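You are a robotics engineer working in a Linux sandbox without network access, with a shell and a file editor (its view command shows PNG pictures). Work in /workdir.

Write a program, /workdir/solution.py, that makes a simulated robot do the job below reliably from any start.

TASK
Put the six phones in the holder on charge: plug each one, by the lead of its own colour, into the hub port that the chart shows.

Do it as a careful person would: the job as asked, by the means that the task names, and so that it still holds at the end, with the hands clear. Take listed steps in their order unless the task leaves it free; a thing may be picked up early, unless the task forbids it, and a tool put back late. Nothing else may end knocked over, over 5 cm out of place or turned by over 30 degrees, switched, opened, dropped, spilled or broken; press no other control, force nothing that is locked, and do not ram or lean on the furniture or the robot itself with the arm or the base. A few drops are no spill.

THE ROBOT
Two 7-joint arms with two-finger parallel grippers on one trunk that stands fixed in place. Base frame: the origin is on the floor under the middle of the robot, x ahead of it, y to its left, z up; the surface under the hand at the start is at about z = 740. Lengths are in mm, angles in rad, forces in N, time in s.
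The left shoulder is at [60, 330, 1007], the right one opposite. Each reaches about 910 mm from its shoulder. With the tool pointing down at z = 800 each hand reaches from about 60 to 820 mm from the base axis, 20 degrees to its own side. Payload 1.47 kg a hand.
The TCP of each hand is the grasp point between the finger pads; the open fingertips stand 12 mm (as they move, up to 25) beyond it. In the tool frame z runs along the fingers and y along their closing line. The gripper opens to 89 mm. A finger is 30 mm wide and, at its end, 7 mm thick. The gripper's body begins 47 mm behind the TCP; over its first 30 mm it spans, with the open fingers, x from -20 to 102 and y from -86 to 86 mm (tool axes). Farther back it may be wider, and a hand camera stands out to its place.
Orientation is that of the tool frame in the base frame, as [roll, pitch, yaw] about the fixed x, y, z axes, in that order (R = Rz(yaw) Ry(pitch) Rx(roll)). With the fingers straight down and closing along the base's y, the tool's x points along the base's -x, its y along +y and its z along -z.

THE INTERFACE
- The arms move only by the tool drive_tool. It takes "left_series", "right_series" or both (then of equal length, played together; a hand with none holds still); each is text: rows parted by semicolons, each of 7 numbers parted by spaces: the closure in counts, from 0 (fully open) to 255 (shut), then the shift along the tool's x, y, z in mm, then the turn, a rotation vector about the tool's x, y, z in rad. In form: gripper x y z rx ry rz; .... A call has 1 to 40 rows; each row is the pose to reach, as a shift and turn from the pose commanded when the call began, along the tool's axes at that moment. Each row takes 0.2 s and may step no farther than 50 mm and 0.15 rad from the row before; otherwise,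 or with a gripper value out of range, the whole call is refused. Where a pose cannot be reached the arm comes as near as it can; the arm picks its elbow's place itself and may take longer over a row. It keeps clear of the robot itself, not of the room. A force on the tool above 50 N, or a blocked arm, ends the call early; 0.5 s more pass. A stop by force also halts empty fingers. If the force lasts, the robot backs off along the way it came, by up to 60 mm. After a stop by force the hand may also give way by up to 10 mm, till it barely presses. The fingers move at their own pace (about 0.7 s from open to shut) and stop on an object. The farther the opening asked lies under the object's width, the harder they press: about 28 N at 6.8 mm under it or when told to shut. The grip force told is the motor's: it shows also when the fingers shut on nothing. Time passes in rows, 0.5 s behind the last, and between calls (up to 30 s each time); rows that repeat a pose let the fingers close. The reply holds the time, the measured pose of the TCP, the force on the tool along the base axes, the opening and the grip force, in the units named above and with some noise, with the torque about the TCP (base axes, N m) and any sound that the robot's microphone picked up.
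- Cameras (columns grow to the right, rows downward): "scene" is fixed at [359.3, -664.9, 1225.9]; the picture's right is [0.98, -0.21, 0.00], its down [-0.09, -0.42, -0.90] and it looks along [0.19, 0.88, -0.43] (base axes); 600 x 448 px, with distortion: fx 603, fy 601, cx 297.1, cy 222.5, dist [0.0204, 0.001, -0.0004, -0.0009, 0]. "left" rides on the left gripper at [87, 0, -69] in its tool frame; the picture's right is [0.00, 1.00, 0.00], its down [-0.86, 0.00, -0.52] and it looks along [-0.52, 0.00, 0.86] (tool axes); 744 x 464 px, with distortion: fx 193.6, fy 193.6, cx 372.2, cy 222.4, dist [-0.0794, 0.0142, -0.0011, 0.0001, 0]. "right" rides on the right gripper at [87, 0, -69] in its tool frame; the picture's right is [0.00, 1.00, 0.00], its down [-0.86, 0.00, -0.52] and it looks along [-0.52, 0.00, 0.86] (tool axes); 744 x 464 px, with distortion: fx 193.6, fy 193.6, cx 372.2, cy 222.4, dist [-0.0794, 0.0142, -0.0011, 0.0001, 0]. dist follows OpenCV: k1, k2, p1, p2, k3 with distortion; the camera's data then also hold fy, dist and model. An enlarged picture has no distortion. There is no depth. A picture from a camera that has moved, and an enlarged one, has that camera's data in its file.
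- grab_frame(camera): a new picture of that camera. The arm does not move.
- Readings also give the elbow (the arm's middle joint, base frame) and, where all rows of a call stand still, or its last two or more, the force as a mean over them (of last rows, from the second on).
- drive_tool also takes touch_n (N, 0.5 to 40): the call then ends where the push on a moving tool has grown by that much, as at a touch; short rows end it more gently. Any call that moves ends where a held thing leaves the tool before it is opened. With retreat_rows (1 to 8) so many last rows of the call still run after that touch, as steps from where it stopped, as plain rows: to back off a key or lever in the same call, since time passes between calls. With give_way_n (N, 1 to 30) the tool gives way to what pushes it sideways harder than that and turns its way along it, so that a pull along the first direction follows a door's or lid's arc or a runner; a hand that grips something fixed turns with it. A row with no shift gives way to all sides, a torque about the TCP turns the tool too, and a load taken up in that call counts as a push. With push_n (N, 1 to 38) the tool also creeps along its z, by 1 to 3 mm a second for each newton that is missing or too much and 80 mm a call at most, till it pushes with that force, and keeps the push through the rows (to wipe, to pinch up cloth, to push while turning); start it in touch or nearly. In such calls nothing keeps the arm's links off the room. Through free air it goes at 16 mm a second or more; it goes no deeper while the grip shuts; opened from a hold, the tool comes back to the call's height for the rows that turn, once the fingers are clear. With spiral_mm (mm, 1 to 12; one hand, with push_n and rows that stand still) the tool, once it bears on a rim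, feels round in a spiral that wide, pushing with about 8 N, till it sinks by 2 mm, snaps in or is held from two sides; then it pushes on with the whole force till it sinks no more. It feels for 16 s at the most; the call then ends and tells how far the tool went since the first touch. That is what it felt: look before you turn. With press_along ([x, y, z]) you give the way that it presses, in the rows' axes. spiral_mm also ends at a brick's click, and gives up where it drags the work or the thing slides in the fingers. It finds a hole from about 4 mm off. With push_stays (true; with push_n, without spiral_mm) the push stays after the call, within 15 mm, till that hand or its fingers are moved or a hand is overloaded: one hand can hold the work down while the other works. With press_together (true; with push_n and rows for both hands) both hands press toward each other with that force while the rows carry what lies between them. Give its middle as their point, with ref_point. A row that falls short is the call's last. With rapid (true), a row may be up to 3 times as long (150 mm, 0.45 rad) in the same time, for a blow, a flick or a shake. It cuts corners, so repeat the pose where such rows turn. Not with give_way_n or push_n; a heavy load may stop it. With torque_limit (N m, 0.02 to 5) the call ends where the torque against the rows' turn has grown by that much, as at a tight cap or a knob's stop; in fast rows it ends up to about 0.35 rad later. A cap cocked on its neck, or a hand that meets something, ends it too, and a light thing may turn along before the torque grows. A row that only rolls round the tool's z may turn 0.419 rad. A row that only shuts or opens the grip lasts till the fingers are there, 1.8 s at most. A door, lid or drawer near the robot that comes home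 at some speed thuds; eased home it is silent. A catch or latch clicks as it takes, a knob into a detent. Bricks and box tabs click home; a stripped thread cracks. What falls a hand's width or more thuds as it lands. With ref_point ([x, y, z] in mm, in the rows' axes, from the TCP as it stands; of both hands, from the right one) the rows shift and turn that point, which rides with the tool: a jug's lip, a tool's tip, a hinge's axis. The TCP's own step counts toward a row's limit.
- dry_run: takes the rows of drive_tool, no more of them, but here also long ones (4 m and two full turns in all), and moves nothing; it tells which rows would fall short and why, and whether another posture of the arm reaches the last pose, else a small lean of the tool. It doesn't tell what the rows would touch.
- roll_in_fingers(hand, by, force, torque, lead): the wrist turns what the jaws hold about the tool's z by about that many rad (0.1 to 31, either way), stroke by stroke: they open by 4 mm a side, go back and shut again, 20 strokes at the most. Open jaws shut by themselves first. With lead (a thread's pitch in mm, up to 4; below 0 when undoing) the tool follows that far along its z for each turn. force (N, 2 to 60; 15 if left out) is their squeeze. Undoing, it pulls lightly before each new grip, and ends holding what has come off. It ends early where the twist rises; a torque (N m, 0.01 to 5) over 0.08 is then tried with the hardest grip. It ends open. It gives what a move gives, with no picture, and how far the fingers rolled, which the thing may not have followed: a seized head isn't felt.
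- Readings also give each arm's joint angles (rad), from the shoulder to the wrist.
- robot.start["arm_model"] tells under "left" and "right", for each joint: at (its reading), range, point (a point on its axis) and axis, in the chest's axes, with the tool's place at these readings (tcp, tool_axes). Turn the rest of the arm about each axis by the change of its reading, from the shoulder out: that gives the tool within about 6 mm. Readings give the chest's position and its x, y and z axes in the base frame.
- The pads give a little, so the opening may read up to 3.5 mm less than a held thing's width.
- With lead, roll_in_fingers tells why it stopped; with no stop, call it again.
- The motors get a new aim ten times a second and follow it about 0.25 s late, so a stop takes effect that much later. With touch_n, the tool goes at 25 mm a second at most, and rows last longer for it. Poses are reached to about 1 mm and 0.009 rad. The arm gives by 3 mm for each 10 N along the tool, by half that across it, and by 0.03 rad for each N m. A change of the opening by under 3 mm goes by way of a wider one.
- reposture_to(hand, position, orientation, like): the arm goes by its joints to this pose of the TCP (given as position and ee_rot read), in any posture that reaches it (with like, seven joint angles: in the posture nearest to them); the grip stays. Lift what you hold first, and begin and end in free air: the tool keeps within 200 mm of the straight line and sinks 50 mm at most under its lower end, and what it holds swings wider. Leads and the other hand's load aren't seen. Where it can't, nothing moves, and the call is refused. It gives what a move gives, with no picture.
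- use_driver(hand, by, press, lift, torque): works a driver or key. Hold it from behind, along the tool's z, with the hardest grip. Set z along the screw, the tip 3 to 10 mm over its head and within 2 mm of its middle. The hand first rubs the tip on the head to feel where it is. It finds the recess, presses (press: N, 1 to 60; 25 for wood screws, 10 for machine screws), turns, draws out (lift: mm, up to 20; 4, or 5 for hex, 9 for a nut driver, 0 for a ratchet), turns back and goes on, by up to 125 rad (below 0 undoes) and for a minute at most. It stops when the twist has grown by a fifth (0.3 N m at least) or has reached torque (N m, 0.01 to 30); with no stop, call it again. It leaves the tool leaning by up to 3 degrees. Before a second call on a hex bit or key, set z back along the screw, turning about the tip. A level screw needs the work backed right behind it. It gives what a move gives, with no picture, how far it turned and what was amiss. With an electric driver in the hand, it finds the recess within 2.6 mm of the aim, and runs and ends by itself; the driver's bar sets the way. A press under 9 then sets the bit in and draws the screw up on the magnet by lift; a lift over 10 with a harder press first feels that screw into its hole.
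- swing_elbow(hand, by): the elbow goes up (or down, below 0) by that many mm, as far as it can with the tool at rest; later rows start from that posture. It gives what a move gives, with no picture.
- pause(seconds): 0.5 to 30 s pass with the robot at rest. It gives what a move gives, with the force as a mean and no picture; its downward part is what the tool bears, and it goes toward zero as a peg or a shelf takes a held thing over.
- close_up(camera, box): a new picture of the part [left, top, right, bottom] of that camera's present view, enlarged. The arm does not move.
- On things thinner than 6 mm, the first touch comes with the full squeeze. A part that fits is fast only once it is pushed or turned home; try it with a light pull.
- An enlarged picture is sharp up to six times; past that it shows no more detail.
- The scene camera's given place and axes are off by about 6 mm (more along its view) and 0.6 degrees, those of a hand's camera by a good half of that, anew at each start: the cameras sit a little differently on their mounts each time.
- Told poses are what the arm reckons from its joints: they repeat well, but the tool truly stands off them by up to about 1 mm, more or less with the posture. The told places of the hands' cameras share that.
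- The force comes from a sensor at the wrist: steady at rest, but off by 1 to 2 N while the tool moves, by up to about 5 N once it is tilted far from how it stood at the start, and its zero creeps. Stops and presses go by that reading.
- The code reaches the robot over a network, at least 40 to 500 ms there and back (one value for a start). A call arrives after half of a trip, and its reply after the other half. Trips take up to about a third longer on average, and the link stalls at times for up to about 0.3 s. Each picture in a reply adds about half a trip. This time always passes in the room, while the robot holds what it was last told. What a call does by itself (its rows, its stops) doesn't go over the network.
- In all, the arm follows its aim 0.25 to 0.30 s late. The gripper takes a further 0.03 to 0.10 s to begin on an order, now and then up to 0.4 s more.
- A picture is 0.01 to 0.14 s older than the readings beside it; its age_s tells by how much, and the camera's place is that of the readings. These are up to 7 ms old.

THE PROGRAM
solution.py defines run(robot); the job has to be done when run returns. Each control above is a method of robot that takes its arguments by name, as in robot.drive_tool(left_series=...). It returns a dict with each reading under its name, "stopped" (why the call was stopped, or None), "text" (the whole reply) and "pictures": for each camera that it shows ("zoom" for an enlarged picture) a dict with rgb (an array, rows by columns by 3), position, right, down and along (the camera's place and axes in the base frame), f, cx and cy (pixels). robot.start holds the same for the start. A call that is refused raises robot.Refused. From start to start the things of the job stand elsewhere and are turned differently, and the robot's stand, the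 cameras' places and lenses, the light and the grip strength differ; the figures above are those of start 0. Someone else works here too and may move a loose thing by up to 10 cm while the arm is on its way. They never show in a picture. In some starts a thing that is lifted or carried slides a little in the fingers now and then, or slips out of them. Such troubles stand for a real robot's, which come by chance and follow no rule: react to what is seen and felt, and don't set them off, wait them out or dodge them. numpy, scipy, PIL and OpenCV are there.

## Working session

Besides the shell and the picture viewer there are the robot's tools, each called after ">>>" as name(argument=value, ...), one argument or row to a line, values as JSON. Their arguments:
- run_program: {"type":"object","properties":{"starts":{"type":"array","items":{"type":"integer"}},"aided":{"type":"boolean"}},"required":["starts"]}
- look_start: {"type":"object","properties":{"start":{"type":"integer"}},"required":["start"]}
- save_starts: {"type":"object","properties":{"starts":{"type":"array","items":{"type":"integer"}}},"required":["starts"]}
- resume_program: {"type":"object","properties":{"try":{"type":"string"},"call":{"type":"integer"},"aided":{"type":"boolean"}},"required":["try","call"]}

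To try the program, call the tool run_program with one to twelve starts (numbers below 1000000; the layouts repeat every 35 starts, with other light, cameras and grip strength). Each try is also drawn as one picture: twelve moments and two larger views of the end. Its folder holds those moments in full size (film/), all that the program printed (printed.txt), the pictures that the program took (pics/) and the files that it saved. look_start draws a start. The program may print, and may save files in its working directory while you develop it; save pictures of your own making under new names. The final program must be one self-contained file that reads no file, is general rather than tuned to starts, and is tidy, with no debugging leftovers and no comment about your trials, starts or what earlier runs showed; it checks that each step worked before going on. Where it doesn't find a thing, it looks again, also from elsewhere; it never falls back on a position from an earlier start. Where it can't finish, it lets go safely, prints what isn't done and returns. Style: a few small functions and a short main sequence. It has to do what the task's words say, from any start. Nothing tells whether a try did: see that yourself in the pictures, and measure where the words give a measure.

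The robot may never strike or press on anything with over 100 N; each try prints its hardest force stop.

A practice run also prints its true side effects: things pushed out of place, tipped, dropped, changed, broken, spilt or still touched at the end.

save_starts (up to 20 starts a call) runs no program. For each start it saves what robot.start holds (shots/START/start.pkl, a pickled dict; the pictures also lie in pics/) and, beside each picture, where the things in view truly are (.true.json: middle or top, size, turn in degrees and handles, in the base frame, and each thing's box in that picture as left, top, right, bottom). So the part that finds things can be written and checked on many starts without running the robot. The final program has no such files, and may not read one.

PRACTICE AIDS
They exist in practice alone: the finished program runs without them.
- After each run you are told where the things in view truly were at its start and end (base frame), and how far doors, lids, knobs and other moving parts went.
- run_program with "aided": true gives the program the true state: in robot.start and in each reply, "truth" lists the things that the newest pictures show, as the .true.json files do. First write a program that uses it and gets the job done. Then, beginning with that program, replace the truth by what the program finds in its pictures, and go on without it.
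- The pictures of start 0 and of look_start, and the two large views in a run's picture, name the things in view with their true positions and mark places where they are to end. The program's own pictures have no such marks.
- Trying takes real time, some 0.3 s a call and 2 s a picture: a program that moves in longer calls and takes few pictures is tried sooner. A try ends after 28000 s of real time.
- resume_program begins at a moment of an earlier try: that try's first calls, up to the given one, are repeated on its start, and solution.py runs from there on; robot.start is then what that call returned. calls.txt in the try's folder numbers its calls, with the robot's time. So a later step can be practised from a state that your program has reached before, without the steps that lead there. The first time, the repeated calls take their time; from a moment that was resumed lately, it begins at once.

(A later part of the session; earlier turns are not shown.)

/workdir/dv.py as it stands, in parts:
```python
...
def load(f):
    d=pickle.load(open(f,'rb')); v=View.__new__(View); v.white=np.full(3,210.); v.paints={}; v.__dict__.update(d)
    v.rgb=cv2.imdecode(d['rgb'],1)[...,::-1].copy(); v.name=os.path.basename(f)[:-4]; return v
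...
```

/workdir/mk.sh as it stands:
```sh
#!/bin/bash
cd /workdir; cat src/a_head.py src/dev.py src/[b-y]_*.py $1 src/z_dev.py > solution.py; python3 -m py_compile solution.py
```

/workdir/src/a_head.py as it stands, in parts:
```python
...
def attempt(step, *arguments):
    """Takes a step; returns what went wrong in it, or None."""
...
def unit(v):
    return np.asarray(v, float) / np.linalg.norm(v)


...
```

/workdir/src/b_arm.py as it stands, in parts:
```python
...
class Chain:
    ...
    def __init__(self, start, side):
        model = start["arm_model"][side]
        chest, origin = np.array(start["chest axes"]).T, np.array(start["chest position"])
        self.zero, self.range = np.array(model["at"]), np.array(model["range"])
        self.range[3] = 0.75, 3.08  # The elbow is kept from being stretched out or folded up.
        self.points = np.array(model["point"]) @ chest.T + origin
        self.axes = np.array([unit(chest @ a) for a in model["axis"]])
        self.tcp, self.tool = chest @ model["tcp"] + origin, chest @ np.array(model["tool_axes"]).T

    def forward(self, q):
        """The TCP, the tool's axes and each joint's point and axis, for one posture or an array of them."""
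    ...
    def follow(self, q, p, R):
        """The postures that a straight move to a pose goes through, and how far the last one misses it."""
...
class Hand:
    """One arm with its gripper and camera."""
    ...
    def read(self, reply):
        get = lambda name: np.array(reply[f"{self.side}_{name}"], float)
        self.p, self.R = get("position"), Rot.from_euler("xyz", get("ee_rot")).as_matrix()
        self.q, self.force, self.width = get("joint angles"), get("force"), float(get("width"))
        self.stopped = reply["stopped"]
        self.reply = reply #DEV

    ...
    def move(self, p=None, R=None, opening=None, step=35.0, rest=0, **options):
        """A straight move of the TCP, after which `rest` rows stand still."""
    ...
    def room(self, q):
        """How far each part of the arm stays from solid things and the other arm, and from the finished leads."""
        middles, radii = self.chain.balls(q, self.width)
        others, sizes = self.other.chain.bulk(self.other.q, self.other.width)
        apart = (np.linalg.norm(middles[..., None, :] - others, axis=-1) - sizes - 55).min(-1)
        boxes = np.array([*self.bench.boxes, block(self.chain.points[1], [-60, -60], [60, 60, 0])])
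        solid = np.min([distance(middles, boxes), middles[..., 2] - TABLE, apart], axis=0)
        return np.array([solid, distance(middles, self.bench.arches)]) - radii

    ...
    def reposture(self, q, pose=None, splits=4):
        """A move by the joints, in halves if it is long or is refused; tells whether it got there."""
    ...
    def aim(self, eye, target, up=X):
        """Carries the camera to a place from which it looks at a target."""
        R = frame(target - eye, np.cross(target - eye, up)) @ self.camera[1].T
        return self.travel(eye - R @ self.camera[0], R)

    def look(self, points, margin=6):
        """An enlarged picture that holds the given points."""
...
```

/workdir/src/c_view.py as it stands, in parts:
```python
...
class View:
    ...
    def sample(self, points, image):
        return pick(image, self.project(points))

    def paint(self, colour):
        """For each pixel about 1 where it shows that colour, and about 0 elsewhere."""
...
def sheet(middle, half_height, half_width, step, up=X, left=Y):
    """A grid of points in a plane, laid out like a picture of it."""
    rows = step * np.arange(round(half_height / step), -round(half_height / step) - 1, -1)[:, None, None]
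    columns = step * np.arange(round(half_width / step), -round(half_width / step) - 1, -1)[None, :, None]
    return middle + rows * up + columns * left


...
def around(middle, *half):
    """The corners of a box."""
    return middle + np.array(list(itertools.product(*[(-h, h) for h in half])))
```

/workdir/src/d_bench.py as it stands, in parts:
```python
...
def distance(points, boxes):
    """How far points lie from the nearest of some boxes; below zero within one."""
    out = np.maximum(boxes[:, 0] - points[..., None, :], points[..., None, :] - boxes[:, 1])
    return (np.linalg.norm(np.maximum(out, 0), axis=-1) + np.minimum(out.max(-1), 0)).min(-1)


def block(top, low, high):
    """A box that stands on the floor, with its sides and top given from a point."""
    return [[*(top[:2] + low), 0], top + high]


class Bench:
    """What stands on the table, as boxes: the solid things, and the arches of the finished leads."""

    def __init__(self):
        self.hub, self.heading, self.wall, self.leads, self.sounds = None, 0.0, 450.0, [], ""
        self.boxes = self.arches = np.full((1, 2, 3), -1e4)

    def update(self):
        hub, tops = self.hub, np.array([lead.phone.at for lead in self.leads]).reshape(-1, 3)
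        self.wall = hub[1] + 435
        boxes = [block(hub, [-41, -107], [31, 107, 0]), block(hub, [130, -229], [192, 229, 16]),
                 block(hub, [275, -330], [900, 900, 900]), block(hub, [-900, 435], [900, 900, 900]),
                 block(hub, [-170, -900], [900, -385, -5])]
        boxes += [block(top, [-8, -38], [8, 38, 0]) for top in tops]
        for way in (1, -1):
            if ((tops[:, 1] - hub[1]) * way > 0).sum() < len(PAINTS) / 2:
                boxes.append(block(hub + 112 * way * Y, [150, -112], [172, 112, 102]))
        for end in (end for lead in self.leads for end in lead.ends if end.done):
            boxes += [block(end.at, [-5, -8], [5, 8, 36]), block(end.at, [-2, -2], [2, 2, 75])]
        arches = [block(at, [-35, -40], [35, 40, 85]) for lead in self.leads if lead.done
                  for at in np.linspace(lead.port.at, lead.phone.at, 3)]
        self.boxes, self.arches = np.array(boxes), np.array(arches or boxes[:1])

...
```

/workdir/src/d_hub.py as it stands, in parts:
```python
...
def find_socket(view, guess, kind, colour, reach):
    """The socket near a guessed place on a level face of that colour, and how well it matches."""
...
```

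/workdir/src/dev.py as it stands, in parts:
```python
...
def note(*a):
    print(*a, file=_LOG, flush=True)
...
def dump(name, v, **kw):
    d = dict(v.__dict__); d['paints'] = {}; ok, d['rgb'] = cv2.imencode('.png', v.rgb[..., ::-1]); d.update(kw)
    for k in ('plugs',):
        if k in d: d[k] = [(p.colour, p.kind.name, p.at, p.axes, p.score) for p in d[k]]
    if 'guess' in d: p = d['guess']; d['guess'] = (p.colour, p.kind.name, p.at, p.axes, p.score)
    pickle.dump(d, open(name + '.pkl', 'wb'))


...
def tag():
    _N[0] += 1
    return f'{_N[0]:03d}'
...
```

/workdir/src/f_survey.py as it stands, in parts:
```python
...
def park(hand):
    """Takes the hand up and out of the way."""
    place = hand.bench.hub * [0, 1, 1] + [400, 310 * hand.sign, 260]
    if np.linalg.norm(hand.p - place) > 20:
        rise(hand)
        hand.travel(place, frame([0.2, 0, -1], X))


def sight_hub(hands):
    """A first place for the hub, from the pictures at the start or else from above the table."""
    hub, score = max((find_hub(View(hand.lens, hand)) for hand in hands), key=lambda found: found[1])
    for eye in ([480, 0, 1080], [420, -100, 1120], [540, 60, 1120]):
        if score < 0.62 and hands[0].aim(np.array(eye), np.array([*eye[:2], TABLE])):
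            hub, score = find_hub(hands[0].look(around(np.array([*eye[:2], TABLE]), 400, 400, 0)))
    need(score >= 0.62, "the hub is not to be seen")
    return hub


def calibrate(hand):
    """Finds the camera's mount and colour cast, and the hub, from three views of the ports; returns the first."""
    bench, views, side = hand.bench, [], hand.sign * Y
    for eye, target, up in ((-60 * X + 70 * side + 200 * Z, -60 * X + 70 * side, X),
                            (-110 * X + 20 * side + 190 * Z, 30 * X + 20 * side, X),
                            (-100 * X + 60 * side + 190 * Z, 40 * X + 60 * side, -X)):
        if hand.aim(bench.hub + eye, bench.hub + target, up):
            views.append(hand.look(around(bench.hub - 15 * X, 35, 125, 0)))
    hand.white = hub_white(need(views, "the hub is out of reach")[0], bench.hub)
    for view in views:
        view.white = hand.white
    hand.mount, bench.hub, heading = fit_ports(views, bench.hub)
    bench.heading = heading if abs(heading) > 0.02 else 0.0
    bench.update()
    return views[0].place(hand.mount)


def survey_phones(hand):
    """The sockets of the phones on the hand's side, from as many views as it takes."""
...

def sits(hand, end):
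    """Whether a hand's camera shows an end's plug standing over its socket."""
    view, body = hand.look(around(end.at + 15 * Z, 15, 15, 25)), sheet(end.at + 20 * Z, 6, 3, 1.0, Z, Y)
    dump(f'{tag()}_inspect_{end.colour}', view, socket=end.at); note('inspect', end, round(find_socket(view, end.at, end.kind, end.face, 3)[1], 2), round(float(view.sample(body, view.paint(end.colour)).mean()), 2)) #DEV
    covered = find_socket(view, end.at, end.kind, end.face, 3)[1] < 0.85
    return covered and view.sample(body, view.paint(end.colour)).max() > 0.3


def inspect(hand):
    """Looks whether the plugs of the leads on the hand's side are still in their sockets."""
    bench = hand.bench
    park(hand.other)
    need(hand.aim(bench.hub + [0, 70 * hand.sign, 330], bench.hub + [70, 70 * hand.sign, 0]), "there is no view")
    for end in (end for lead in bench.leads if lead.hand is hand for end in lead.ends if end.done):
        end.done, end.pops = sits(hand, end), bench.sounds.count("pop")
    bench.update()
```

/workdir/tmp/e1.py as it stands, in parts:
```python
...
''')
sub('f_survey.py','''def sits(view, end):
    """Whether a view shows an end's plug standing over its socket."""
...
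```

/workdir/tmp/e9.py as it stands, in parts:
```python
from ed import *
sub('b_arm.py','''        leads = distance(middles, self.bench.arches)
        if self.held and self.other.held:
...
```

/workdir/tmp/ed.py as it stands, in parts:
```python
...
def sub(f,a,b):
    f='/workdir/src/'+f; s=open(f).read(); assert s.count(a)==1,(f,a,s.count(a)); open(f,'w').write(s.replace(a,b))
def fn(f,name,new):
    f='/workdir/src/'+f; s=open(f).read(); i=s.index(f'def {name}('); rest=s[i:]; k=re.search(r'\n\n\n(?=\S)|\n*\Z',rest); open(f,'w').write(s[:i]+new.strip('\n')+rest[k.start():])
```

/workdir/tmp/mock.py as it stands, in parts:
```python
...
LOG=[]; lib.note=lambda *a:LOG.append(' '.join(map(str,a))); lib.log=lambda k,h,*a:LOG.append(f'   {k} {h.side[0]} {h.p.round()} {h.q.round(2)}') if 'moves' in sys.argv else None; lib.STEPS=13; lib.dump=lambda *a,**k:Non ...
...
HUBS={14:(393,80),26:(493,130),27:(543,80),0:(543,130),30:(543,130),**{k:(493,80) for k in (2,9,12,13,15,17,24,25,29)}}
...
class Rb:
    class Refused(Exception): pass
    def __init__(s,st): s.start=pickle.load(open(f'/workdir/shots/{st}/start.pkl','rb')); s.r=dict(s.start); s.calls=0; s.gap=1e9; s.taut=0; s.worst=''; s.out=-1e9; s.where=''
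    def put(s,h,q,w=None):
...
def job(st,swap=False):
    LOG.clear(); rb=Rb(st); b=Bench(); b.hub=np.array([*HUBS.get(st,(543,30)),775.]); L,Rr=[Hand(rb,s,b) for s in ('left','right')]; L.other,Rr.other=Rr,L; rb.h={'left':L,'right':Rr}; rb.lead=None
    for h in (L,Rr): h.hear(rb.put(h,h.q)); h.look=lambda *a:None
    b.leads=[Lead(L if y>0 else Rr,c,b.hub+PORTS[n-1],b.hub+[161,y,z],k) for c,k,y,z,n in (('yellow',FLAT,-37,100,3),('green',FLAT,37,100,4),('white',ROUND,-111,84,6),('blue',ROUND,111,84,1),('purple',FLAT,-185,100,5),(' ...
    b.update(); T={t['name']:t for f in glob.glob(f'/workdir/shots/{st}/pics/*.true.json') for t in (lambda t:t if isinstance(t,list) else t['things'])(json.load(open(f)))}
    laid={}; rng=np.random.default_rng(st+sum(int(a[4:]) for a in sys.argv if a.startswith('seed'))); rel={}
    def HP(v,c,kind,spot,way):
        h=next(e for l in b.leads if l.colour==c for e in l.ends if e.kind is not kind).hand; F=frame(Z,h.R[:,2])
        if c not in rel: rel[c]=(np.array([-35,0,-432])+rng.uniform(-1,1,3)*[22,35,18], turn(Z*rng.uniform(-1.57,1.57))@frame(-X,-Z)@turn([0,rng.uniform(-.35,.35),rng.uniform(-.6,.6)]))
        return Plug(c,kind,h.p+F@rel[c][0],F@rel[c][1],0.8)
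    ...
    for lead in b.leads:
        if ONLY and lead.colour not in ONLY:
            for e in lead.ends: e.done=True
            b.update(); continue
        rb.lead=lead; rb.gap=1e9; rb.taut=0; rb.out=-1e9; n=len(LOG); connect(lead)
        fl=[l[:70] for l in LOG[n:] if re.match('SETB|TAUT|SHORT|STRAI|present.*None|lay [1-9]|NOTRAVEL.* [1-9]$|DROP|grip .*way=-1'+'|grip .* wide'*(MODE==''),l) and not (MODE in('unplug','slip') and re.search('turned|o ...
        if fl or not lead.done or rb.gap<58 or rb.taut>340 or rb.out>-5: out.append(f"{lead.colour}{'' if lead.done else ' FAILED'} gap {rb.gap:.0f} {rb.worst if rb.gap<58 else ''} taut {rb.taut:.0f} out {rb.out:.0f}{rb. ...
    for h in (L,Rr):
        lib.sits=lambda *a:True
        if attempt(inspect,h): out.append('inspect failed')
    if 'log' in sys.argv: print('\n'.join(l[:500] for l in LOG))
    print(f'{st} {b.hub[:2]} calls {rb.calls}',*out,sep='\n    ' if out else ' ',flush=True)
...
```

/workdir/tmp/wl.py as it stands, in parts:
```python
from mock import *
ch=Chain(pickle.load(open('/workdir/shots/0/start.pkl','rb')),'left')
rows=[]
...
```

```bash
cd /workdir
cat src/g_pick.py src/h_hang.py
```

```text
# ---- Picking a lead up -----------------------------------------------------------------------------------------------

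# A grip on a lying plug: with the camera over its lead (1) or over its tip (-1), and the tool's lean and roll.
Grip = namedtuple("Grip", "way lean roll")
FIRM_GRIPS = [Grip(1, lean, roll) for roll in (0, 0.12, -0.12) for lean in (0.21, 0.32, 0.45)]
TURNED_GRIPS = [Grip(-1, lean, 0) for lean in (0, 0.25)]
CLIMB = 150 * Z


def detour(lead, end, plug):
    """How much more work it makes if an end's hand picks the lead up by that plug or stretch of cable."""
    makeshift = (plug.kind is not end.kind) + (plug.kind is CABLE)
    return (0.2 if lead.moved else 0.6) * (end is lead.port) + 0.35 * makeshift


def search(lead):
    """The ways to pick a lead up, the best first: the end whose hand does it, and a plug or a stretch of cable."""
    kinds, found = [end.kind for end in lead.loose], []
    tries = lambda plug: sum(np.linalg.norm(middle_of(plug) - at) < 15 for at in lead.tried)
    wanted = lambda plug: plug.score > 0.6 and not tries(plug) and plug.kind in (kinds if lead.tried else kinds[-1:])
    spots = [(40, 160), (70, 290), (70, 30), (-70, 20), (-70, 220)]
    for x, y in spots[::-1] + [(-40, -170), (70, -170)] if lead.moved else spots:
        hand, spot = lead.hand if y > 0 else lead.hand.other, lead.hand.bench.hub + [x, y * lead.hand.sign, -30]
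        if any(map(wanted, found)):
            break
        park(hand.other)
        if hand.aim(spot + 300 * Z, spot - 40 * X):
            view = hand.look(around(spot + 30 * X, 130, 170, 0))
            found += lying_plugs(view, hand.bench, lead.colour, kinds)
            dump(f'{tag()}_search_{lead.colour}', view, plugs=found); note('search', x, y, [brief(p) for p in found if p.kind is not CABLE][-3:]) #DEV
            found += lying_cable(view, hand.bench, lead.colour)
    cost = lambda end, plug: detour(lead, end, plug) + 0.5 * tries(plug) - plug.score
    return sorted(itertools.product(lead.loose, found), key=lambda way: cost(*way))


def grips_for(lead, end, plug):
    """An end's own plug is only taken so that it can be plugged in, the rest only from a lead that is all loose."""
    if plug.kind is end.kind:
        return [] if on_edge(plug) else FIRM_GRIPS
    return FIRM_GRIPS[:3] + TURNED_GRIPS if lead.loose == lead.ends else []


def gap(plug):
    """How far the fingers are open when they come down."""
    return max(spans(plug)[0] + 6, 13)


def grip_pose(plug, grip):
    """The TCP's pose for a lying plug: leaning over its lead, with the fingers short of its front."""
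    R = turn(X * grip.roll) @ frame([np.sin(grip.lean), 0, -np.cos(grip.lean)], -grip.way * X)
    corners = around(24 * Z, 15, gap(plug) / 2 + 6, 0) @ R.T
    p = [plug.kind.length / 2 - 3.5 - corners[:, 0].max(), 24 * -R[1, 2], -spans(plug)[1] / 2 - corners[:, 2].min()]
    return middle_of(plug) + level_axes(plug) @ p, level_axes(plug) @ R


def postures_for(hand, p, R, opening):
    """Postures from which the hand can come down to a low pose, if that is clear of everything."""
    middles, radii = hand_balls(p + np.outer([3, 30, 60, 90], Z), R, opening)
    if (distance(middles, hand.bench.boxes) - radii).min() < 1:
        return []
    return hand.glide(hand.choices(p, R), R, p + CLIMB)


def approach(lead, ways):
    """Takes a hand over the lead in the first of the ways that has a clear grip; returns that way and the grip."""
    for end, plug in ways:
        lead.tried.append(middle_of(plug))
        for grip in grips_for(lead, end, plug):
            hand, (p, R) = end.hand, grip_pose(plug, grip)
            park(hand.other)
            if hand.travel(p + CLIMB, R, postures_for(hand, p, R, gap(plug))):
                note('grip', hand.side, plug.kind.name, grip) #DEV
                hand.move(p + 45 * Z, R, step=30)
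                return end, plug, grip
    raise Setback("it lies out of sight or out of reach")


def close_look(lead, hand, plug):
    """The plug, or the stretch of cable, as it shows from just above."""
    view = hand.look(around(middle_of(plug), 36, 36, 0))
    if plug.kind is CABLE:
        stretches = lying_cable(view, hand.bench, lead.colour)
        seen = [s if s.axes[:, 0] @ plug.axes[:, 0] > 0 else flipped(s) for s in stretches]
    else:
        sight = view.eye - plug.at
        middle = middle_of(plug) - sight / sight[2] * (spans(plug)[1] - plug.kind.thick) / 2
        seen = [settle(view, plug.colour, [end.kind for end in lead.loose], middle, level_axes(plug)[:, 0])]
    dump(f'{tag()}_close_{plug.colour}', view, plugs=seen, guess=plug); [note('close', brief(s), 'moved', np.round(s.at - plug.at, 1), truth_of(view, s)) for s in sorted(seen, key=lambda s: np.linalg.norm(s.at - plug.at))[:1]] #DEV
    seen = need([s for s in seen if s.score > 0.4], "it does not lie where it seemed to")
    return min(seen, key=lambda s: np.linalg.norm(s.at - plug.at))


def reach_for(lead):
    """Brings a hand over a lead, anew if that lies otherwise than it seemed; returns its end, the plug and the grip."""
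    ways = search(lead)
    for _ in range(3):
        end, first, grip = approach(lead, ways)
        plug = close_look(lead, end.hand, first)
        as_seen = np.linalg.norm(plug.at - first.at) < 12 and plug.axes[:, 0] @ first.axes[:, 0] > 0.9
        if as_seen and grip in grips_for(lead, end, plug):
            return end, plug, grip
        rise(end.hand)
        ways = [(end, plug)] + [way for way in ways if way[1] is not first]
    raise Setback("it does not lie where it seemed to")


def touch_down(hand, p, R, opening):
    """Lowers the fingers beside a plug till they touch; returns how far over the table that is."""
    hand.move(p + 16 * Z, R, opening, step=20, rest=1)
    hand.move(p - 4 * Z, R, step=3, touch_n=3)
    note('touch', round(hand.p[2] - p[2], 1)) #DEV
    height = hand.p[2] - p[2]
    hand.move(p + (height + 0.7) * Z)
    return height


def close_on(hand, plug):
    """Closes the fingers on a plug, which they turn square to them."""
    at, way = (hand.R.T @ v * [1, 0, 1] for v in (middle_of(plug) - hand.p, plug.axes[:, 0]))
    hand.move(opening=0, rest=1)
    note('width', hand.width) #DEV
    need(hand.width > 1.5, "the fingers missed it")
    hand.held = plug._replace(at=at + plug.kind.length / 2 * unit(way), axes=frame(np.cross(way, Y), way))
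    hand.firm = -1.0 < hand.width - plug.kind.width < 0.6


def release(hand):
    """Opens the fingers a little."""
    hand.held = None
    hand.move(opening=hand.width + 6, rest=1)


def fetch(lead):
    """Picks a lead up from the table: by a plug that the same hand will plug in, else by whatever can be had."""
    for end in lead.loose:
        end.hand.move(opening=30)
    end, plug, grip = reach_for(lead)
    height = touch_down(end.hand, *grip_pose(plug, grip), gap(plug))
    need(height < (5.5 if len(lead.tried) > 2 else 2.8), "something lies close beside it")
    close_on(end.hand, plug)
    end.hand.firm &= plug.kind is end.kind and height < 2.8
    lead.moved, lead.tried = True, []
    rise(end.hand, end.hand.p[2] + CLIMB[2])


# ---- Passing a lead from hand to hand --------------------------------------------------------------------------------

def station(hand):
    """Where a hand lets a plug hang for the other one, and the level way along which that one comes."""
    hub = hand.bench.hub
    out = max(hand.sign * hub[1] + 165, 120)
    return np.array([hub[0] - 50, hand.sign * out, hub[2] + 55]), turn(Z * hand.sign * max(0.25, out / 620))[:, 0]


def trailing(hand, way, lean):
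    """The tool's axes with which the held lead leaves the fingers backward from a level way."""
    return frame(lean * way - Z, way * np.sign(hand.held.axes[0, 0]))


def hang(hand, turned=0.0, dangle=None):
    """Lifts the held lead until it hangs free, and eases its lower plug, so far from the TCP, to the station."""
    spot, way = station(hand)
    way, elbow = turn(Z * turned) @ way, hand.chain.elbow
    top, R = spot + 45 * way + 430 * Z if dangle is None else spot - dangle, trailing(hand, way, 0.75)
    upright = [q for q in hand.choices(top, R) if q[5] > 0 and abs(elbow(q)[1]) > 200 and elbow(q)[2] > 1200]
    for share in (0, 0.4, 0.7, 1):
        lift = np.array([*(hand.p + share * (top - hand.p))[:2], top[2]])
        low = lift - 180 * Z * (hand.p[2] < top[2] - 80)
        if hand.travel(low, R, hand.glide(upright, R, lift, low)):
            if share: note('share', share) #DEV
            for p in (lift, top):
                hand.move(p, R, step=np.linalg.norm(p - hand.p) / 12.5 + 0.1)
            return
    raise Setback("it cannot be lifted")


def put_down(hand, spot, way):
    """Lays what the hand holds on the table, with the lead trailing backward from a level way."""
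    R = trailing(hand, way, 0.25)
    if hand.travel(spot + CLIMB, R, hand.glide(hand.choices(spot, R), R, spot + CLIMB)):
        hand.move(spot + 10 * Z, step=20)
        hand.move(spot - 10 * Z, step=4, touch_n=3)
    else: note('DROP') #DEV
    release(hand)
    rise(hand)


def lay_out(hand):
    """Lays the lead that a hand holds along the clear strip before the hub, from the hand's side across the middle."""
    middle, way = hand.bench.hub * [1, 0.5, 1] - 100 * X, -hand.sign * Y
    park(hand.other)
    hang(hand)
    for out, lean in ((220, 0.25), (200, 0.5), (170, 0)):
        start, R = middle - out * way + 400 * Z, trailing(hand, way, lean)
        landed = start + 50 * way - 110 * Z
        if hand.travel(start, R, hand.glide(hand.choices(landed, R), R, start)):
            note('lay', 220 - out, lean) #DEV
            hand.hear(hand.robot.pause(seconds=4.0))
            hand.move(landed, step=10)
            break
    put_down(hand, middle + 70 * way, way)


def air_pose(plug, back=0.0, lean=0.25):
    """The TCP's pose for a plug that points down, or so far before it; the fingers stay short of its front."""
    R = frame([np.sin(lean), 0, -np.cos(lean)], -X)
    return plug.at + plug.axes @ ([-3, 0, back - 10] - R @ [-15, 0, 24]), plug.axes @ R


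def seated(end):
    """An end's plug as it sits in its socket."""
    return Plug(end.colour, end.kind, end.at + Z, turn(Z * end.hand.bench.heading) @ frame(-X, -Z))


def bring(end, p, R):
    """Travels to a pose, best with the wrist bent up and in a posture that gets to an end's port as well."""
    hand, goals = end.hand, end.hand.choices(p, R)
    gets_on = lambda q: end.kind is not WIDE or hand.reaches(*air_pose(seated(end)), q, 10, ARM)
    best = [q for q in goals if q[5] > 0.6 and gets_on(q)]
    if not best: note('STRAIGHT', end, hand.q, *goals) #DEV
    return hand.travel(p, R, best) or hand.travel(p, R, goals)


def toward(plug, way):
    """The plug with that side as its top which looks against a level way."""
    if plug.kind is ROUND:
        return plug._replace(axes=frame(np.cross(plug.axes[:, 0], np.cross(plug.axes[:, 0], way)), plug.axes[:, 0]))
    return plug._replace(axes=plug.axes * ([1, 1, 1] if plug.axes[:, 2] @ way < 0 else [1, -1, -1]))


def still_view(hand, points, colour):
    """A picture taken once nothing of that colour swings in it any more."""
    view = hand.look(points)
    for _ in range(12):
        hand.hear(hand.robot.pause(seconds=1.0))
        last, view = view, hand.look(points)
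        note('hang', hand.reply['t'], (abs(view.paint(colour) - last.paint(colour)) > 0.5).mean().round(5)) #DEV
        if (abs(view.paint(colour) - last.paint(colour)) > 0.5).mean() < 0.002:
            break
    return view


def sight_hanging(end):
    """The end's hanging plug, or None, from two views side by side, and the second of these."""
    hand, (spot, way) = end.hand, station(end.hand.other)
    p, R = air_pose(Plug(end.colour, end.kind, spot + 50 * Z, frame(-way, -Z)), 110)
    aside = 80 * hand.sign * np.cross(Z, way)
    need(bring(end, p + aside, R) or bring(end, p - aside, R), "the other hand cannot get to it")
    views = [still_view(hand, around(spot + 20 * Z, 40, 40, 70), end.colour)]
    hand.move(p, R, rest=1)
    views.append(hand.look(around(spot + 20 * Z, 40, 40, 70)))
    plug = hanging_plug(views, end.colour, end.kind, spot, way)
    [dump(f'{tag()}_hang_{end.colour}', view, plugs=[plug] if plug else [], spot=spot, way=way) for view in views]; note('pair', plug and (np.round(plug.at - spot, 1), np.round(Rot.from_matrix(frame(-way, -Z).T @ toward(plug, way).axes).as_rotvec(), 2), round(float(plug.score), 2), truth_of(views[1], plug))) #DEV
    return plug, views[1]


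def askew(plug, way):
    """How far a hanging plug is turned from facing a hand that comes along a level way."""
    facing = -toward(plug, way).axes[:, 2]
    return np.arctan2(np.cross(way, facing)[2], way @ facing)


def lean_for(hand, plug):
    """A lean with which the hand can take a hanging plug without a change of posture; or None."""
    way = station(hand.other)[1]
    clear = lambda lean: all(hand.reaches(*air_pose(toward(plug, way), back, lean), hand.q, 5) for back in (0, 40))
    return next(filter(clear, (0.25, 0.4, 0.12)), None) if abs(askew(plug, way)) < 0.5 else None


def present(holder, plug, turned):
    """Turns and shifts the hanging lead so that the other hand can take its plug; returns the holder's new turn."""
    spot, way = station(holder)
    turns = [holder.sign * ((holder.sign * (turned - askew(plug, way) + extra) + 2.3) % np.pi - 2.3)
             for extra in (0, 0.25, -0.25, 0.45, -0.45)]
    fits = lambda new: lean_for(holder.other, plug._replace(at=spot, axes=turn(Z * (new - turned)) @ plug.axes))
    new = next(filter(fits, turns), turns[0])
    note('present', round(turned, 2), round(new, 2), fits(new)) #DEV
    hang(holder, new, turn(Z * (new - turned)) @ (plug.at - holder.p))
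    return new


def take(end, plug, view, lean):
    """The end's hand closes on its hanging plug, after a look from near by."""
    hand, way = end.hand, station(end.hand.other)[1]
    need(hand.shift(*air_pose(toward(plug, way), 40, lean)), "its plug hangs out of reach")
    near = hand.look(around(middle_of(plug), 22, 22, 28))
    plug = toward(fit_plug([view, near], fit_plug([near], plug, HANGING), HANGING), way)
    dump(f'{tag()}_near_{end.colour}', near, plugs=[plug]); note('near', lean, np.round(Rot.from_matrix(frame(-way, -Z).T @ plug.axes).as_rotvec(), 2), round(plug.score, 2), truth_of(near, plug)) #DEV
    need(plug.score > 0.4, "its plug does not hang where it seemed to")
    hand.move(*air_pose(plug, 0, lean), step=15, rest=1)
    close_on(hand, plug)


def hand_over(end, misses):
    """Lets the lead hang by its other plug, turned otherwise after a miss, and takes this end's with its own hand."""
    holder = end.hand.other
    turned = -1.0 * holder.sign * misses
    end.hand.move(opening=50)
    park(end.hand)
    hang(holder, turned)
    for _ in range(3):
        plug, view = sight_hanging(end)
        lean = lean_for(end.hand, need(plug, "no plug hangs from it"))
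        if lean:
            take(end, plug, view, lean)
            holder.firm &= end.kind is WIDE
            return
        turned = present(holder, plug, turned)
    raise Setback("its plug hangs out of reach")


def make_way(lead):
    """With a plug in each hand: slackens the lead, if need be after setting the wide plug upright at the station."""
    holder, end, (spot, way) = lead.phone.hand, lead.port, station(lead.phone.hand)
    gets_to = lambda p: np.linalg.norm(holder.p - p) < 20 or holder.shift(p, holder.R) or holder.travel(p, holder.R)
    lowers = lambda: any(gets_to(end.at + [30, 125 * holder.sign, z]) for z in (335, 365, 395, 425))
    upright = air_pose(Plug(end.colour, end.kind, spot + 30 * Z, frame(-way, -Z)))
    need(lowers() or bring(end, *upright) and lowers(), "it cannot be slackened")


def hand_down(holder):
    """With a plug in each hand: lays the upper one on the table, as the other hand makes room."""
    taker, (spot, way) = holder.other, station(holder)
    for dip in (0.8, 4):
        aside = taker.p + [0, 130 * taker.sign, 20], frame(X - dip * Z, Z)
        if any(holder.shift(holder.p + [x, y * holder.sign, -100], holder.R) for x, y in ((0, 0), (50, 0), (40, 40))):
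            taker.shift(*aside) or taker.travel(*aside)
        else: note('SHORT lowering') #DEV
    put_down(holder, spot - 55 * Z, way)
```

```bash
cd /workdir; export PYTHONPATH=$PYTHONPATH:/workdir:/workdir/tmp; python3 - <<'E'
from ed import *
sub('d_bench.py','"""What stands on the table, as boxes: the solid things, and the arches of the finished leads."""','"""The room, as boxes: the solid things, and those to pass at a distance (a window post, the leads\' arches)."""')
sub('d_bench.py','self.boxes = self.arches = np.full','self.boxes = self.shunned = np.full')
sub('d_bench.py','self.boxes, self.arches = np.array(boxes), np.array(arches or boxes[:1])','self.boxes, self.shunned = np.array(boxes), np.array([block(hub, [-512, 427], [-464, 900, 900]), *arches])')
sub('b_arm.py','from solid things and the other arm, and from the finished leads."""','from solid things and the other arm, and from the shunned ones."""')
sub('b_arm.py','self.bench.arches','self.bench.shunned')
sub('f_survey.py','def sight_hub(hands):','''def tuck(hand):
    """Moves the hand a little so that its elbow gets away from the window post, if it stands close to that."""
    gaps = lambda p: hand.room(hand.chain.follow(hand.q, p, hand.R)[0])[..., -1]
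    if hand.room(hand.q)[1, -1] < 14:
        hand.move(max(sheet(hand.p, 60, 60, 30).reshape(-1, 3), key=lambda p: gaps(p).sum() + gaps(p)[0].sum()))


def sight_hub(hands):''')
sub('f_survey.py','''        bench.update()
    for hand in hands:
        park(hand.other)
        hub_view''','''        bench.update()
    for hand in hands:
        park(hand.other)
        attempt(tuck, hand)
        hub_view''')
fn('f_survey.py','sits','''def sits(hand, end):
    """Whether a hand's camera shows an end's plug standing over its socket."""
    view, body = hand.look(around(end.at + 15 * Z, 15, 15, 25)), sheet(end.at + 20 * Z, 6, 3, 1.0, unit(X + Z), Y)
    dump(f'{tag()}_inspect_{end.colour}', view, socket=end.at); note('inspect', end, round(find_socket(view, end.at, end.kind, end.face, 3)[1], 2), round(float(view.sample(body, view.paint(end.colour)).mean()), 2)) #DEV
    covered = find_socket(view, end.at, end.kind, end.face, 3)[1] < 0.85
    return covered and view.sample(body, view.paint(end.colour)).max() > 0.3
''')
fn('f_survey.py','inspect','''def inspect(hand):
    """Looks, from elsewhere too if need be, whether the plugs of the leads on the hand's side are still in."""
    bench, looks = hand.bench, 0
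    unseen = ends = [end for lead in bench.leads if lead.hand is hand for end in lead.ends if end.done]
    park(hand.other)
    for x, y in ((-60, 70), (0, 10), (-100, 130)):
        if unseen and hand.aim(bench.hub + [x, y * hand.sign, 320], bench.hub + [-20, y * hand.sign, 0]):
            unseen, looks = [end for end in unseen if not sits(hand, end)], looks + 1
    for end in ends * bool(looks):
        end.done, end.pops = end not in unseen, bench.sounds.count("pop")
    bench.update()
''')
E
cat > tmp/sv.py <<'E'
from mock import *
import warnings; warnings.simplefilter('ignore')
def go(st):
    LOG.clear()
    rb=Rb(st); b=Bench(); b.hub=np.array([*HUBS.get(st%35,(543,30)),775.]); L,Rr=[Hand(rb,s,b) for s in ('left','right')]; L.other,Rr.other=Rr,L; rb.h={'left':L,'right':Rr}; rb.lead=None
    b.update(); out=[]; put=rb.put
    post=np.array([block(b.hub,[-508,429],[-468,900,900])]); wall=np.array([block(b.hub,[-900,479],[900,900,900])])
    def P(h,q,w=None):
        if h is L:
            qs=np.linspace(h.q,q,21); _,_,pt,ax=h.chain.forward(qs); o=pt[3]+100*ax[3]
            out.append(np.c_[distance(o,post)-38,distance(o,wall)-38])
        return put(h,q,w)
    rb.put=P
    park(Rr); hand=L; side=Y; p0=L.p.copy()
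    r=attempt(tuck,L) if 'old' not in sys.argv else None; n=len(out); d=L.p-p0; oks=''
    for eye, target, up in ((-60 * X + 70 * side + 200 * Z, -60 * X + 70 * side, X),(-110 * X + 20 * side + 190 * Z, 30 * X + 20 * side, X),(-100 * X + 60 * side + 190 * Z, 40 * X + 60 * side, -X))[:3 if 'all' in sys.argv else 1]:
        oks+='+-'[not hand.aim(b.hub + eye, b.hub + target, up)]
    g=np.vstack(out)
    if n or r or '-' in oks or g.min()<20: print(st,oks,r or '','start',g[0].round(),*(['tuck',d.round()[:2],'min',out[0].min(0).round(),'end',out[0][-1].round()] if n else []),'then min',np.vstack(out[n:]).min(0).round(),flush=True)
for st in [int(a) for a in sys.argv[1:] if a.isdigit()] or sorted(int(d) for d in os.listdir('/workdir/shots')): go(st)
E
python3 -c "import dv"; time python3 tmp/sv.py
```

```text
1 +  start [42. 11.] then min [40. 11.]Traceback (most recent call last):
  File "/workdir/tmp/sv.py", line 20, in <module>
    for st in [int(a) for a in sys.argv[1:] if a.isdigit()] or sorted(int(d) for d in os.listdir('/workdir/shots')): go(st)
                                                                                                                     ~~^^^^
  File "/workdir/tmp/sv.py", line 15, in go
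    r=attempt(tuck,L) if 'old' not in sys.argv else None; n=len(out); d=L.p-p0; oks=''
      ~~~~~~~^^^^^^^^
  File "/workdir/tmp/lib.py", line 46, in attempt
    step(*arguments)
    ~~~~^^^^^^^^^^^^
  File "/workdir/tmp/lib.py", line 893, in tuck
    hand.move(max(sheet(hand.p, 60, 60, 30).reshape(-1, 3), key=lambda p: gaps(p).sum() + gaps(p)[0].sum()))
    ~~~~~~~~~^^^^^^^^^^^^^^^^^^^^^^^^^^^^^^^^^^^^^^^^^^^^^^^^^^^^^^^^^^^^^^^^^^^^^^^^^^^^^^^^^^^^^^^^^^^^^^^
  File "/workdir/tmp/lib.py", line 277, in move
    self.hear(self.robot.drive_tool(**{f"{self.side}_series": "; ".join(rows)}, **options))
              ~~~~~~~~~~~~~~~~~~~~~^^^^^^^^^^^^^^^^^^^^^^^^^^^^^^^^^^^^^^^^^^^^^^^^^^^^^^^
  File "/workdir/tmp/mock.py", line 38, in drive_tool
    if miss>3 or not ((path>h.chain.range[:,0]+0.03)&(path<h.chain.range[:,1]-0.03)).all(): LOG.append(f'SHORT {side} {miss:.0f} '+[l.split()[2] for l in LOG if l.startswith('==')][-1]+str(q.round(1)))
                                                                                                                                   ~~~~~~~~~~~~~~~~~~~~~~~~~~~~~~~~~~~~~~~~~~~~~~~~~^^^^
IndexError: list index out of range

real	0m1.880s
user	0m2.732s
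sys	0m0.060s
```

```bash
cd /workdir; export PYTHONPATH=$PYTHONPATH:/workdir:/workdir/tmp; python3 - <<'E'
from ed import *
fn('f_survey.py','tuck','''def tuck(hand):
    """Turns the shoulder a little so that the elbow gets away from the window post, if it stands close to that."""
    gaps = lambda q: hand.room(np.linspace(hand.q, q, 5))[..., -1].sum(1) @ [2, 1]
    if hand.room(hand.q)[1, -1] < 14:
        hand.reposture(max(hand.q + np.pad(around(0, 0.1, 0.12, 0.1), ((0, 0), (0, 4))), key=gaps))
''')
import pickle
print(pickle.load(open('/workdir/shots/0/start.pkl','rb'))['arm_model']['left']['range'])
E
python3 -c "import dv"; time python3 tmp/sv.py
```

```text
[[-3.05433, 3.05433], [-2.02458, 2.05949], [-3.05433, 3.05433], [-0.05236, 3.15905], [-3.05433, 3.05433], [-1.65806, 3.10669], [-3.05433, 3.05433]]
1 +  start [42. 11.] then min [40. 11.]
3 +  start [34. 53.] tuck [-11.  -1.] min [34. 53.] end [74. 73.] then min [39. 73.]
4 +  start [-0. 47.] tuck [-24. -84.] min [-0. 47.] end [46. 64.] then min [41. 63.]
6 +  start [ 1. 47.] tuck [-6.  2.] min [ 1. 47.] end [34. 59.] then min [31. 59.]
7 +  start [26. 47.] tuck [-19. -95.] min [26. 47.] end [80. 67.] then min [42. 66.]
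8 +  start [ 3. 53.] tuck [-38. -70.] min [ 3. 53.] end [36. 74.] then min [35. 74.]
9 +  start [ 1. 51.] tuck [3. 1.] min [ 1. 51.] end [22. 72.] then min [20. 67.]
10 +  start [ 5. 44.] tuck [-30. -83.] min [ 5. 44.] end [60. 74.] then min [41. 72.]
11 +  start [ 3. 43.] tuck [-27. -84.] min [ 3. 43.] end [58. 74.] then min [41. 72.]
15 +  start [-0. 50.] tuck [ 6. -2.] min [-0. 50.] end [23. 73.] then min [22. 69.]
16 +  start [-0. 48.] tuck [-6.  1.] min [-0. 48.] end [29. 60.] then min [29. 60.]
17 +  start [14. 24.] tuck [-21. -75.] min [14. 24.] end [66. 63.] then min [63. 61.]
18 +  start [22. 46.] tuck [-18. -94.] min [22. 46.] end [77. 65.] then min [44. 65.]
19 +  start [ 6. 35.] tuck [-25. -88.] min [ 6. 35.] end [63. 76.] then min [63. 74.]
20 +  start [12. 55.] tuck [-5.  1.] min [12. 55.] end [48. 72.] then min [37. 72.]
22 +  start [23. 73.] tuck [-12. -90.] min [23. 73.] end [ 56. 106.] then min [35. 65.]
24 +  start [14. 53.] tuck [-18. -74.] min [14. 53.] end [69. 83.] then min [69. 81.]
26 +  start [ 4. 53.] tuck [ -8. -69.] min [ 4. 53.] end [49. 83.] then min [40. 83.]
27 +  start [11. 61.] tuck [-21. -78.] min [11. 61.] end [54. 94.] then min [45. 92.]
28 +  start [23. 54.] tuck [-36. -85.] min [23. 54.] end [77. 79.] then min [52. 77.]
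30 +  start [17. 67.] tuck [ -9. -77.] min [17. 67.] end [ 53. 101.] then min [32. 81.]
31 +  start [-0. 49.] tuck [-25. -83.] min [-0. 49.] end [46. 69.] then min [41. 67.]
32 +  start [11. 61.] tuck [-2.  1.] min [11. 61.] end [27. 75.] then min [27. 75.]
33 +  start [17. 67.] tuck [-0.  0.] min [17. 67.] end [45. 95.] then min [35. 65.]
51 +  start [ 8. 40.] tuck [-26. -87.] min [ 8. 40.] end [66. 76.] then min [66. 76.]
1001 +  start [ 3. 49.] tuck [-10.  -1.] min [ 3. 49.] end [36. 62.] then min [33. 62.]
1004 +  start [ 8. 51.] tuck [-28. -66.] min [ 8. 51.] end [61. 82.] then min [61. 79.]
1007 +  start [10. 60.] tuck [-21. -70.] min [10. 60.] end [35. 85.] then min [35. 85.]
1008 +  start [27. 54.] tuck [-10. -94.] min [27. 54.] end [83. 94.] then min [44. 65.]
1011 +  start [22. 48.] tuck [-10.  -1.] min [22. 48.] end [61. 65.] then min [37. 65.]
1012 +  start [-0. 48.] tuck [-9.  0.] min [-0. 48.] end [30. 60.] then min [30. 60.]
1016 +  start [-2. 48.] tuck [-19. -80.] min [-2. 48.] end [23. 59.] then min [19. 59.]
1019 +  start [25. 53.] tuck [-34. -87.] min [25. 53.] end [80. 81.] then min [57. 78.]
1020 +  start [10. 60.] tuck [-11.  -3.] min [10. 60.] end [25. 75.] then min [25. 75.]
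1021 +  start [12. 49.] tuck [-8.  0.] min [12. 49.] end [49. 64.] then min [38. 64.]
1022 +  start [ 0. 50.] tuck [-23. -82.] min [ 0. 50.] end [42. 67.] then min [40. 66.]
1023 +  start [16. 49.] tuck [-26. -89.] min [16. 49.] end [70. 72.] then min [41. 70.]
1025 +  start [-2. 48.] tuck [-23. -82.] min [-2. 48.] end [35. 64.] then min [33. 64.]
1026 +  start [ 3. 47.] tuck [-36. -77.] min [ 3. 47.] end [55. 73.] then min [51. 73.]
1031 +  start [ 2. 52.] tuck [-32. -74.] min [ 2. 52.] end [33. 67.] then min [30. 67.]
1033 +  start [-1. 49.] tuck [-31. -73.] min [-1. 49.] end [26. 66.] then min [23. 66.]
1034 +  start [52. 13.] then min [41. 13.]
1035 +  start [-0. 49.] tuck [-13.  -0.] min [-0. 49.] end [25. 60.] then min [25. 60.]
1036 +  start [ 4. 54.] tuck [0. 2.] min [ 4. 54.] end [23. 68.] then min [23. 68.]
1043 +  start [-1. 47.] tuck [-22. -84.] min [-1. 47.] end [48. 69.] then min [44. 69.]
1046 +  start [18. 68.] tuck [ -9. -88.] min [18. 68.] end [ 50. 100.] then min [35. 65.]
1047 +  start [17. 49.] tuck [-23. -90.] min [17. 49.] end [73. 77.] then min [50. 74.]
1048 +  start [ 9. 59.] tuck [-1.  1.] min [ 9. 59.] end [27. 75.] then min [27. 75.]
1049 +  start [10. 60.] tuck [-0.  2.] min [10. 60.] end [27. 75.] then min [27. 75.]
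1051 +  start [ 5. 52.] tuck [-5.  2.] min [ 5. 52.] end [37. 65.] then min [33. 65.]
1056 +  start [26. 49.] tuck [-22. -93.] min [26. 49.] end [81. 70.] then min [41. 69.]
1057 +  start [-1. 49.] tuck [-23. -81.] min [-1. 49.] end [35. 65.] then min [32. 65.]
1058 +  start [ 3. 40.] tuck [-21. -87.] min [ 3. 40.] end [60. 69.] then min [46. 67.]
1060 +  start [20. 50.] tuck [-21. -90.] min [20. 50.] end [75. 77.] then min [46. 73.]
1061 +  start [-1. 48.] tuck [-27. -80.] min [-1. 48.] end [40. 67.] then min [38. 67.]
real	0m34.368s
user	0m53.103s
sys	0m0.096s
```

```bash
cd /workdir; export PYTHONPATH=$PYTHONPATH:/workdir:/workdir/tmp; python3 - <<'E'
from ed import *
fn('f_survey.py','tuck','''def tuck(hand):
    """Turns the shoulder a little so that the elbow gets away from the window post, if it stands close to that."""
    steps = np.pad(around(0, 0.1, 0.12, 0.1), ((0, 0), (0, 4)))
    gaps = lambda q: hand.room(np.linspace(hand.q, q, 5))[..., -1].sum(1) @ [2, 1]
    if hand.room(hand.q)[1, -1] < 14:
        hand.reposture(max(np.clip(hand.q + steps, *(hand.chain.range + [0.15, -0.15]).T), key=gaps))
''')
s=open('/workdir/tmp/mock.py').read()
s=s.replace("""        lib.sits=lambda *a:True
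        if attempt(inspect,h): out.append('inspect failed')""","""        seen=[]; lib.sits=lambda h,e:seen.append(1) or len(seen)>12
        if attempt(inspect,h) or len(seen)!=18: out.append(f'inspect {h.side} {len(seen)}')""").replace("HUBS.get(st,(543,30))","HUBS.get(st%35,(543,30))")
open('/workdir/tmp/mock.py','w').write(s)
E
python3 -c "import dv"; python3 tmp/sv.py 4 16 51 1033; export OMP_NUM_THREADS=1 OPENBLAS_NUM_THREADS=1; (timeout 550 python3 tmp/mock.py 16 14 26 1 33 > tmp/m1.txt 2>&1 &  timeout 550 python3 tmp/mock.py 0 2 27 22 34 > tmp/m2.txt 2>&1; wait); cut -c1-250 tmp/m1.txt tmp/m2.txt
```

```text
4 +  start [-0. 47.] tuck [-24. -84.] min [-0. 47.] end [46. 64.] then min [41. 63.]
16 +  start [-0. 48.] tuck [-6.  1.] min [-0. 48.] end [29. 60.] then min [29. 60.]
51 +  start [ 8. 40.] tuck [-26. -87.] min [ 8. 40.] end [66. 76.] then min [66. 76.]
1033 +  start [-1. 49.] tuck [-31. -73.] min [-1. 49.] end [26. 66.] then min [23. 66.]
16 [543.  30.] calls 405
    red gap 114  taut 294 out -13 ['grip left wide Grip(way=1, lean=0.21, roll=0)']
14 [393.  80.] calls 375
    red gap 136  taut 287 out -29 ['SHORT withdraw']
    inspect left 12
26 [493. 130.] calls 374
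1 [543.  30.] calls 387
33 [543.  30.] calls 379
0 [543. 130.] calls 401
    red gap 72  taut 282 out -30 ['grip left wide Grip(way=1, lean=0.21, roll=0)']
2 [493.  80.] calls 374
27 [543.  80.] calls 401
    purple gap 119  taut 294 out -30 ['grip right wide Grip(way=1, lean=0.21, roll=0)']
22 [543.  30.] calls 367
34 [543.  30.] calls 381
```

```bash
cd /workdir; export PYTHONPATH=$PYTHONPATH:/workdir:/workdir/tmp; python3 sm.py 032 57 -v | cut -c1-200 | sed -n 1,22p; python3 sm.py 032 50 -v | cut -c1-200 | sed -n 6,26p
```

```text
## 57: snaps 12 refusals 6 END cpu 174 real 3044
    yellow fetch@48 srch1 flat [ 669.3 -103.6 744.1] yaw=33 dip=0 roll=-0 s=0.83 t=1.4 w=13.3 | NOTRAVELx7
    yellow hand_over@62 hang5/2 near 0.25 [-0.02 0.04 0. ] 0.74 w=15.9
    yellow plug_in@101 held 0.84 moved [-0.2 0.2 -0.1] sock [-1.2 1. 0. ] 0.95 poke 0.5 rim 0.2 hub 9.3 snap
    yellow plug_in@117 held 0.81 moved [-0.5 -1.8 -0.3] sock [ 0.4 -0.4 0. ] 0.99 poke 1.0 rim 0.1 phone 7.6 snap | NOTRAVEL; OUTWARD
    green fetch@139 srch1 flat [558.9 165.7 745.1] yaw=-0 dip=1 roll=0 s=0.82 t=-0.1 w=13.3
    green hand_over@155 | thud; a plug slipped in the fingers
    green fetch@161 srch7 wide [602.4 160.5 745.5] yaw=-42 dip=2 roll=1 s=0.13 | NOTRAVELx15; it does not lie where it seemed to
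    green fetch@187 srch7 cable [605.2 165.6 742. ] yaw=150 dip=-0 roll=0 s=0.73 t=5.4 w=0.0 | NOTRAVELx13; way=-1; the fingers missed it
    green fetch@221 srch7 cable [612.3 151.4 742. ] yaw=150 dip=-0 roll=0 s=0.74 t=1.4 w=2.3 | NOTRAVELx3; way=-1
    green let_go@255 
    green fetch@270 srch2 flat [460.1 196.6 746.5] yaw=76 dip=-3 roll=-0 s=0.84 t=-0.7 w=12.8
    green hand_over@286 hang1/1 near 0.25 [ 0.36 0.17 -0.22] 0.67 w=15.9
    green plug_in@302 held 0.83 moved [-0.7 -1.6 -0.4] sock [ 0.2 -0.2 0. ] 0.95 poke 3.2 rim 0.3 hub 9.2 snap
    green plug_in@319 held 0.81 moved [-0. 0.6 0. ] sock [-1.6 0. 0. ] 0.99 poke 1.4 rim 0.1 phone 7.7 snap
    white fetch@341 srch1 round [ 629.3 -225.6 745.1] yaw=20 dip=-2 roll=0 s=0.77 t=1.8 w=9.9
    white hand_over@357 hang6/2 near 0.25 [ 0.03 -0.17 0. ] 0.38 | its plug does not hang where it seemed to
    white hand_over@394 hang4/2 near 0.25 [ 0.03 0.1 -0.01] 0.79 w=15.9
    white plug_in@436 held 0.55 moved [-0. 0.4 0. ] sock [-0.8 1. 0. ] 0.96 poke -0.1 rim 0.1 hub 9.0 snap
    white plug_in@452 held 0.66 moved [-2.1 -1.6 -1.6] sock [ 0.2 -0.2 0. ] 0.99 poke 0.5 rim 1.3 phone 15.8 snap
    blue fetch@475 srch1 round [630.3 237.8 746.5] yaw=-13 dip=-1 roll=-1 s=0.79 t=0.6 w=9.9
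    blue hand_over@491 hang1/1 near 0.25 [-0.3 -0.04 0.01] 0.84 w=15.9
    green fetch@118 srch5 wide [489. 251.3 747.5] yaw=-34 dip=1 roll=-0 s=0.77 t=1.6 w=16.4
    green let_go@145 
    green fetch@163 srch1 flat [445.2 300.2 746.7] yaw=110 dip=5 roll=0 s=0.71 t=-1.9 w=13.2
    green hand_over@181 hang1/1 near 0.25 [-0.19 0.3 -0.08] 0.68 w=16.0
    green plug_in@201 held 0.85 moved [-2.1 0.7 -1.1] sock [-0.2 -0.2 0. ] 0.94 poke 0.5 rim 1.0 hub 9.3 snap
    green plug_in@218 held 0.78 moved [-1.1 0.4 -0.6] sock [0. 0.4 0. ] 0.99 poke -0.2 rim 0.1 phone 7.8 snap
    white fetch@239 srch1 round [ 548.1 -116.5 745.4] yaw=2 dip=-1 roll=0 s=0.80 t=0.9 w=10.0
    white hand_over@257 hang2/1 near 0.25 [ 0.02 0.05 -0.02] 0.8 w=16.0
    white plug_in@276 held 0.57 moved [0.5 0.6 0.3] sock [-2.4 0.8 0. ] 0.96 poke -0.8 rim 0.7 hub 9.2 snap
    white plug_in@292 held 0.67 moved [0. 0.6 0. ] sock [-0.4 0.2 0. ] 0.99 poke 1.5 rim 1.6 phone 13.7 snap
    blue fetch@315 srch1 round [585. 240.6 747.9] yaw=-8 dip=-1 roll=1 s=0.78 t=-1.4 w=10.0
    blue hand_over@332 hang1/1 | no plug hangs from it
    blue hand_over@351 hang1/1 | no plug hangs from it
    blue let_go@369 
    blue fetch@389 srch2 round [390.7 -48.1 748.1] yaw=-114 dip=-2 roll=-0 s=0.75 t=-1.2 w=9.6
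    blue hand_over@408 hang2/1 near 0.25 [-0.21 0.03 0.04] 0.66 w=16.0 | NOTRAVEL
    blue plug_in@428 held 0.84 moved [0. 0. 0.] sock [-0.2 -0.4 0. ] 0.93 poke 0.5 rim 0.6 hub 9.0 snap
    blue plug_in@444 held 0.82 moved [-0. 0.6 0. ] sock [-1.2 -0.4 0. ] 0.92 poke 0.6 rim 2.4 phone 15.8 snap
    purple fetch@463 srch1 flat [ 506.8 -221.1 744.5] yaw=1 dip=1 roll=0 s=0.80 t=0.4 w=12.8
    purple hand_over@480 hang1/1 near 0.25 [ 0.06 0.02 -0. ] 0.74 w=16.0
    purple plug_in@501 held 0.83 moved [-0.7 -0. -0.3] sock [-2.4 0.8 0. ] 0.95 poke 2.0 rim 0.1 hub 9.1 snap
```

```bash
cd /workdir; rm -rf tmp/src_v64; cp -r src tmp/src_v64; ./mk.sh; df -h /workdir | tail -1
```

```text
/dev/vda        252G   11G   71G  13% /
```

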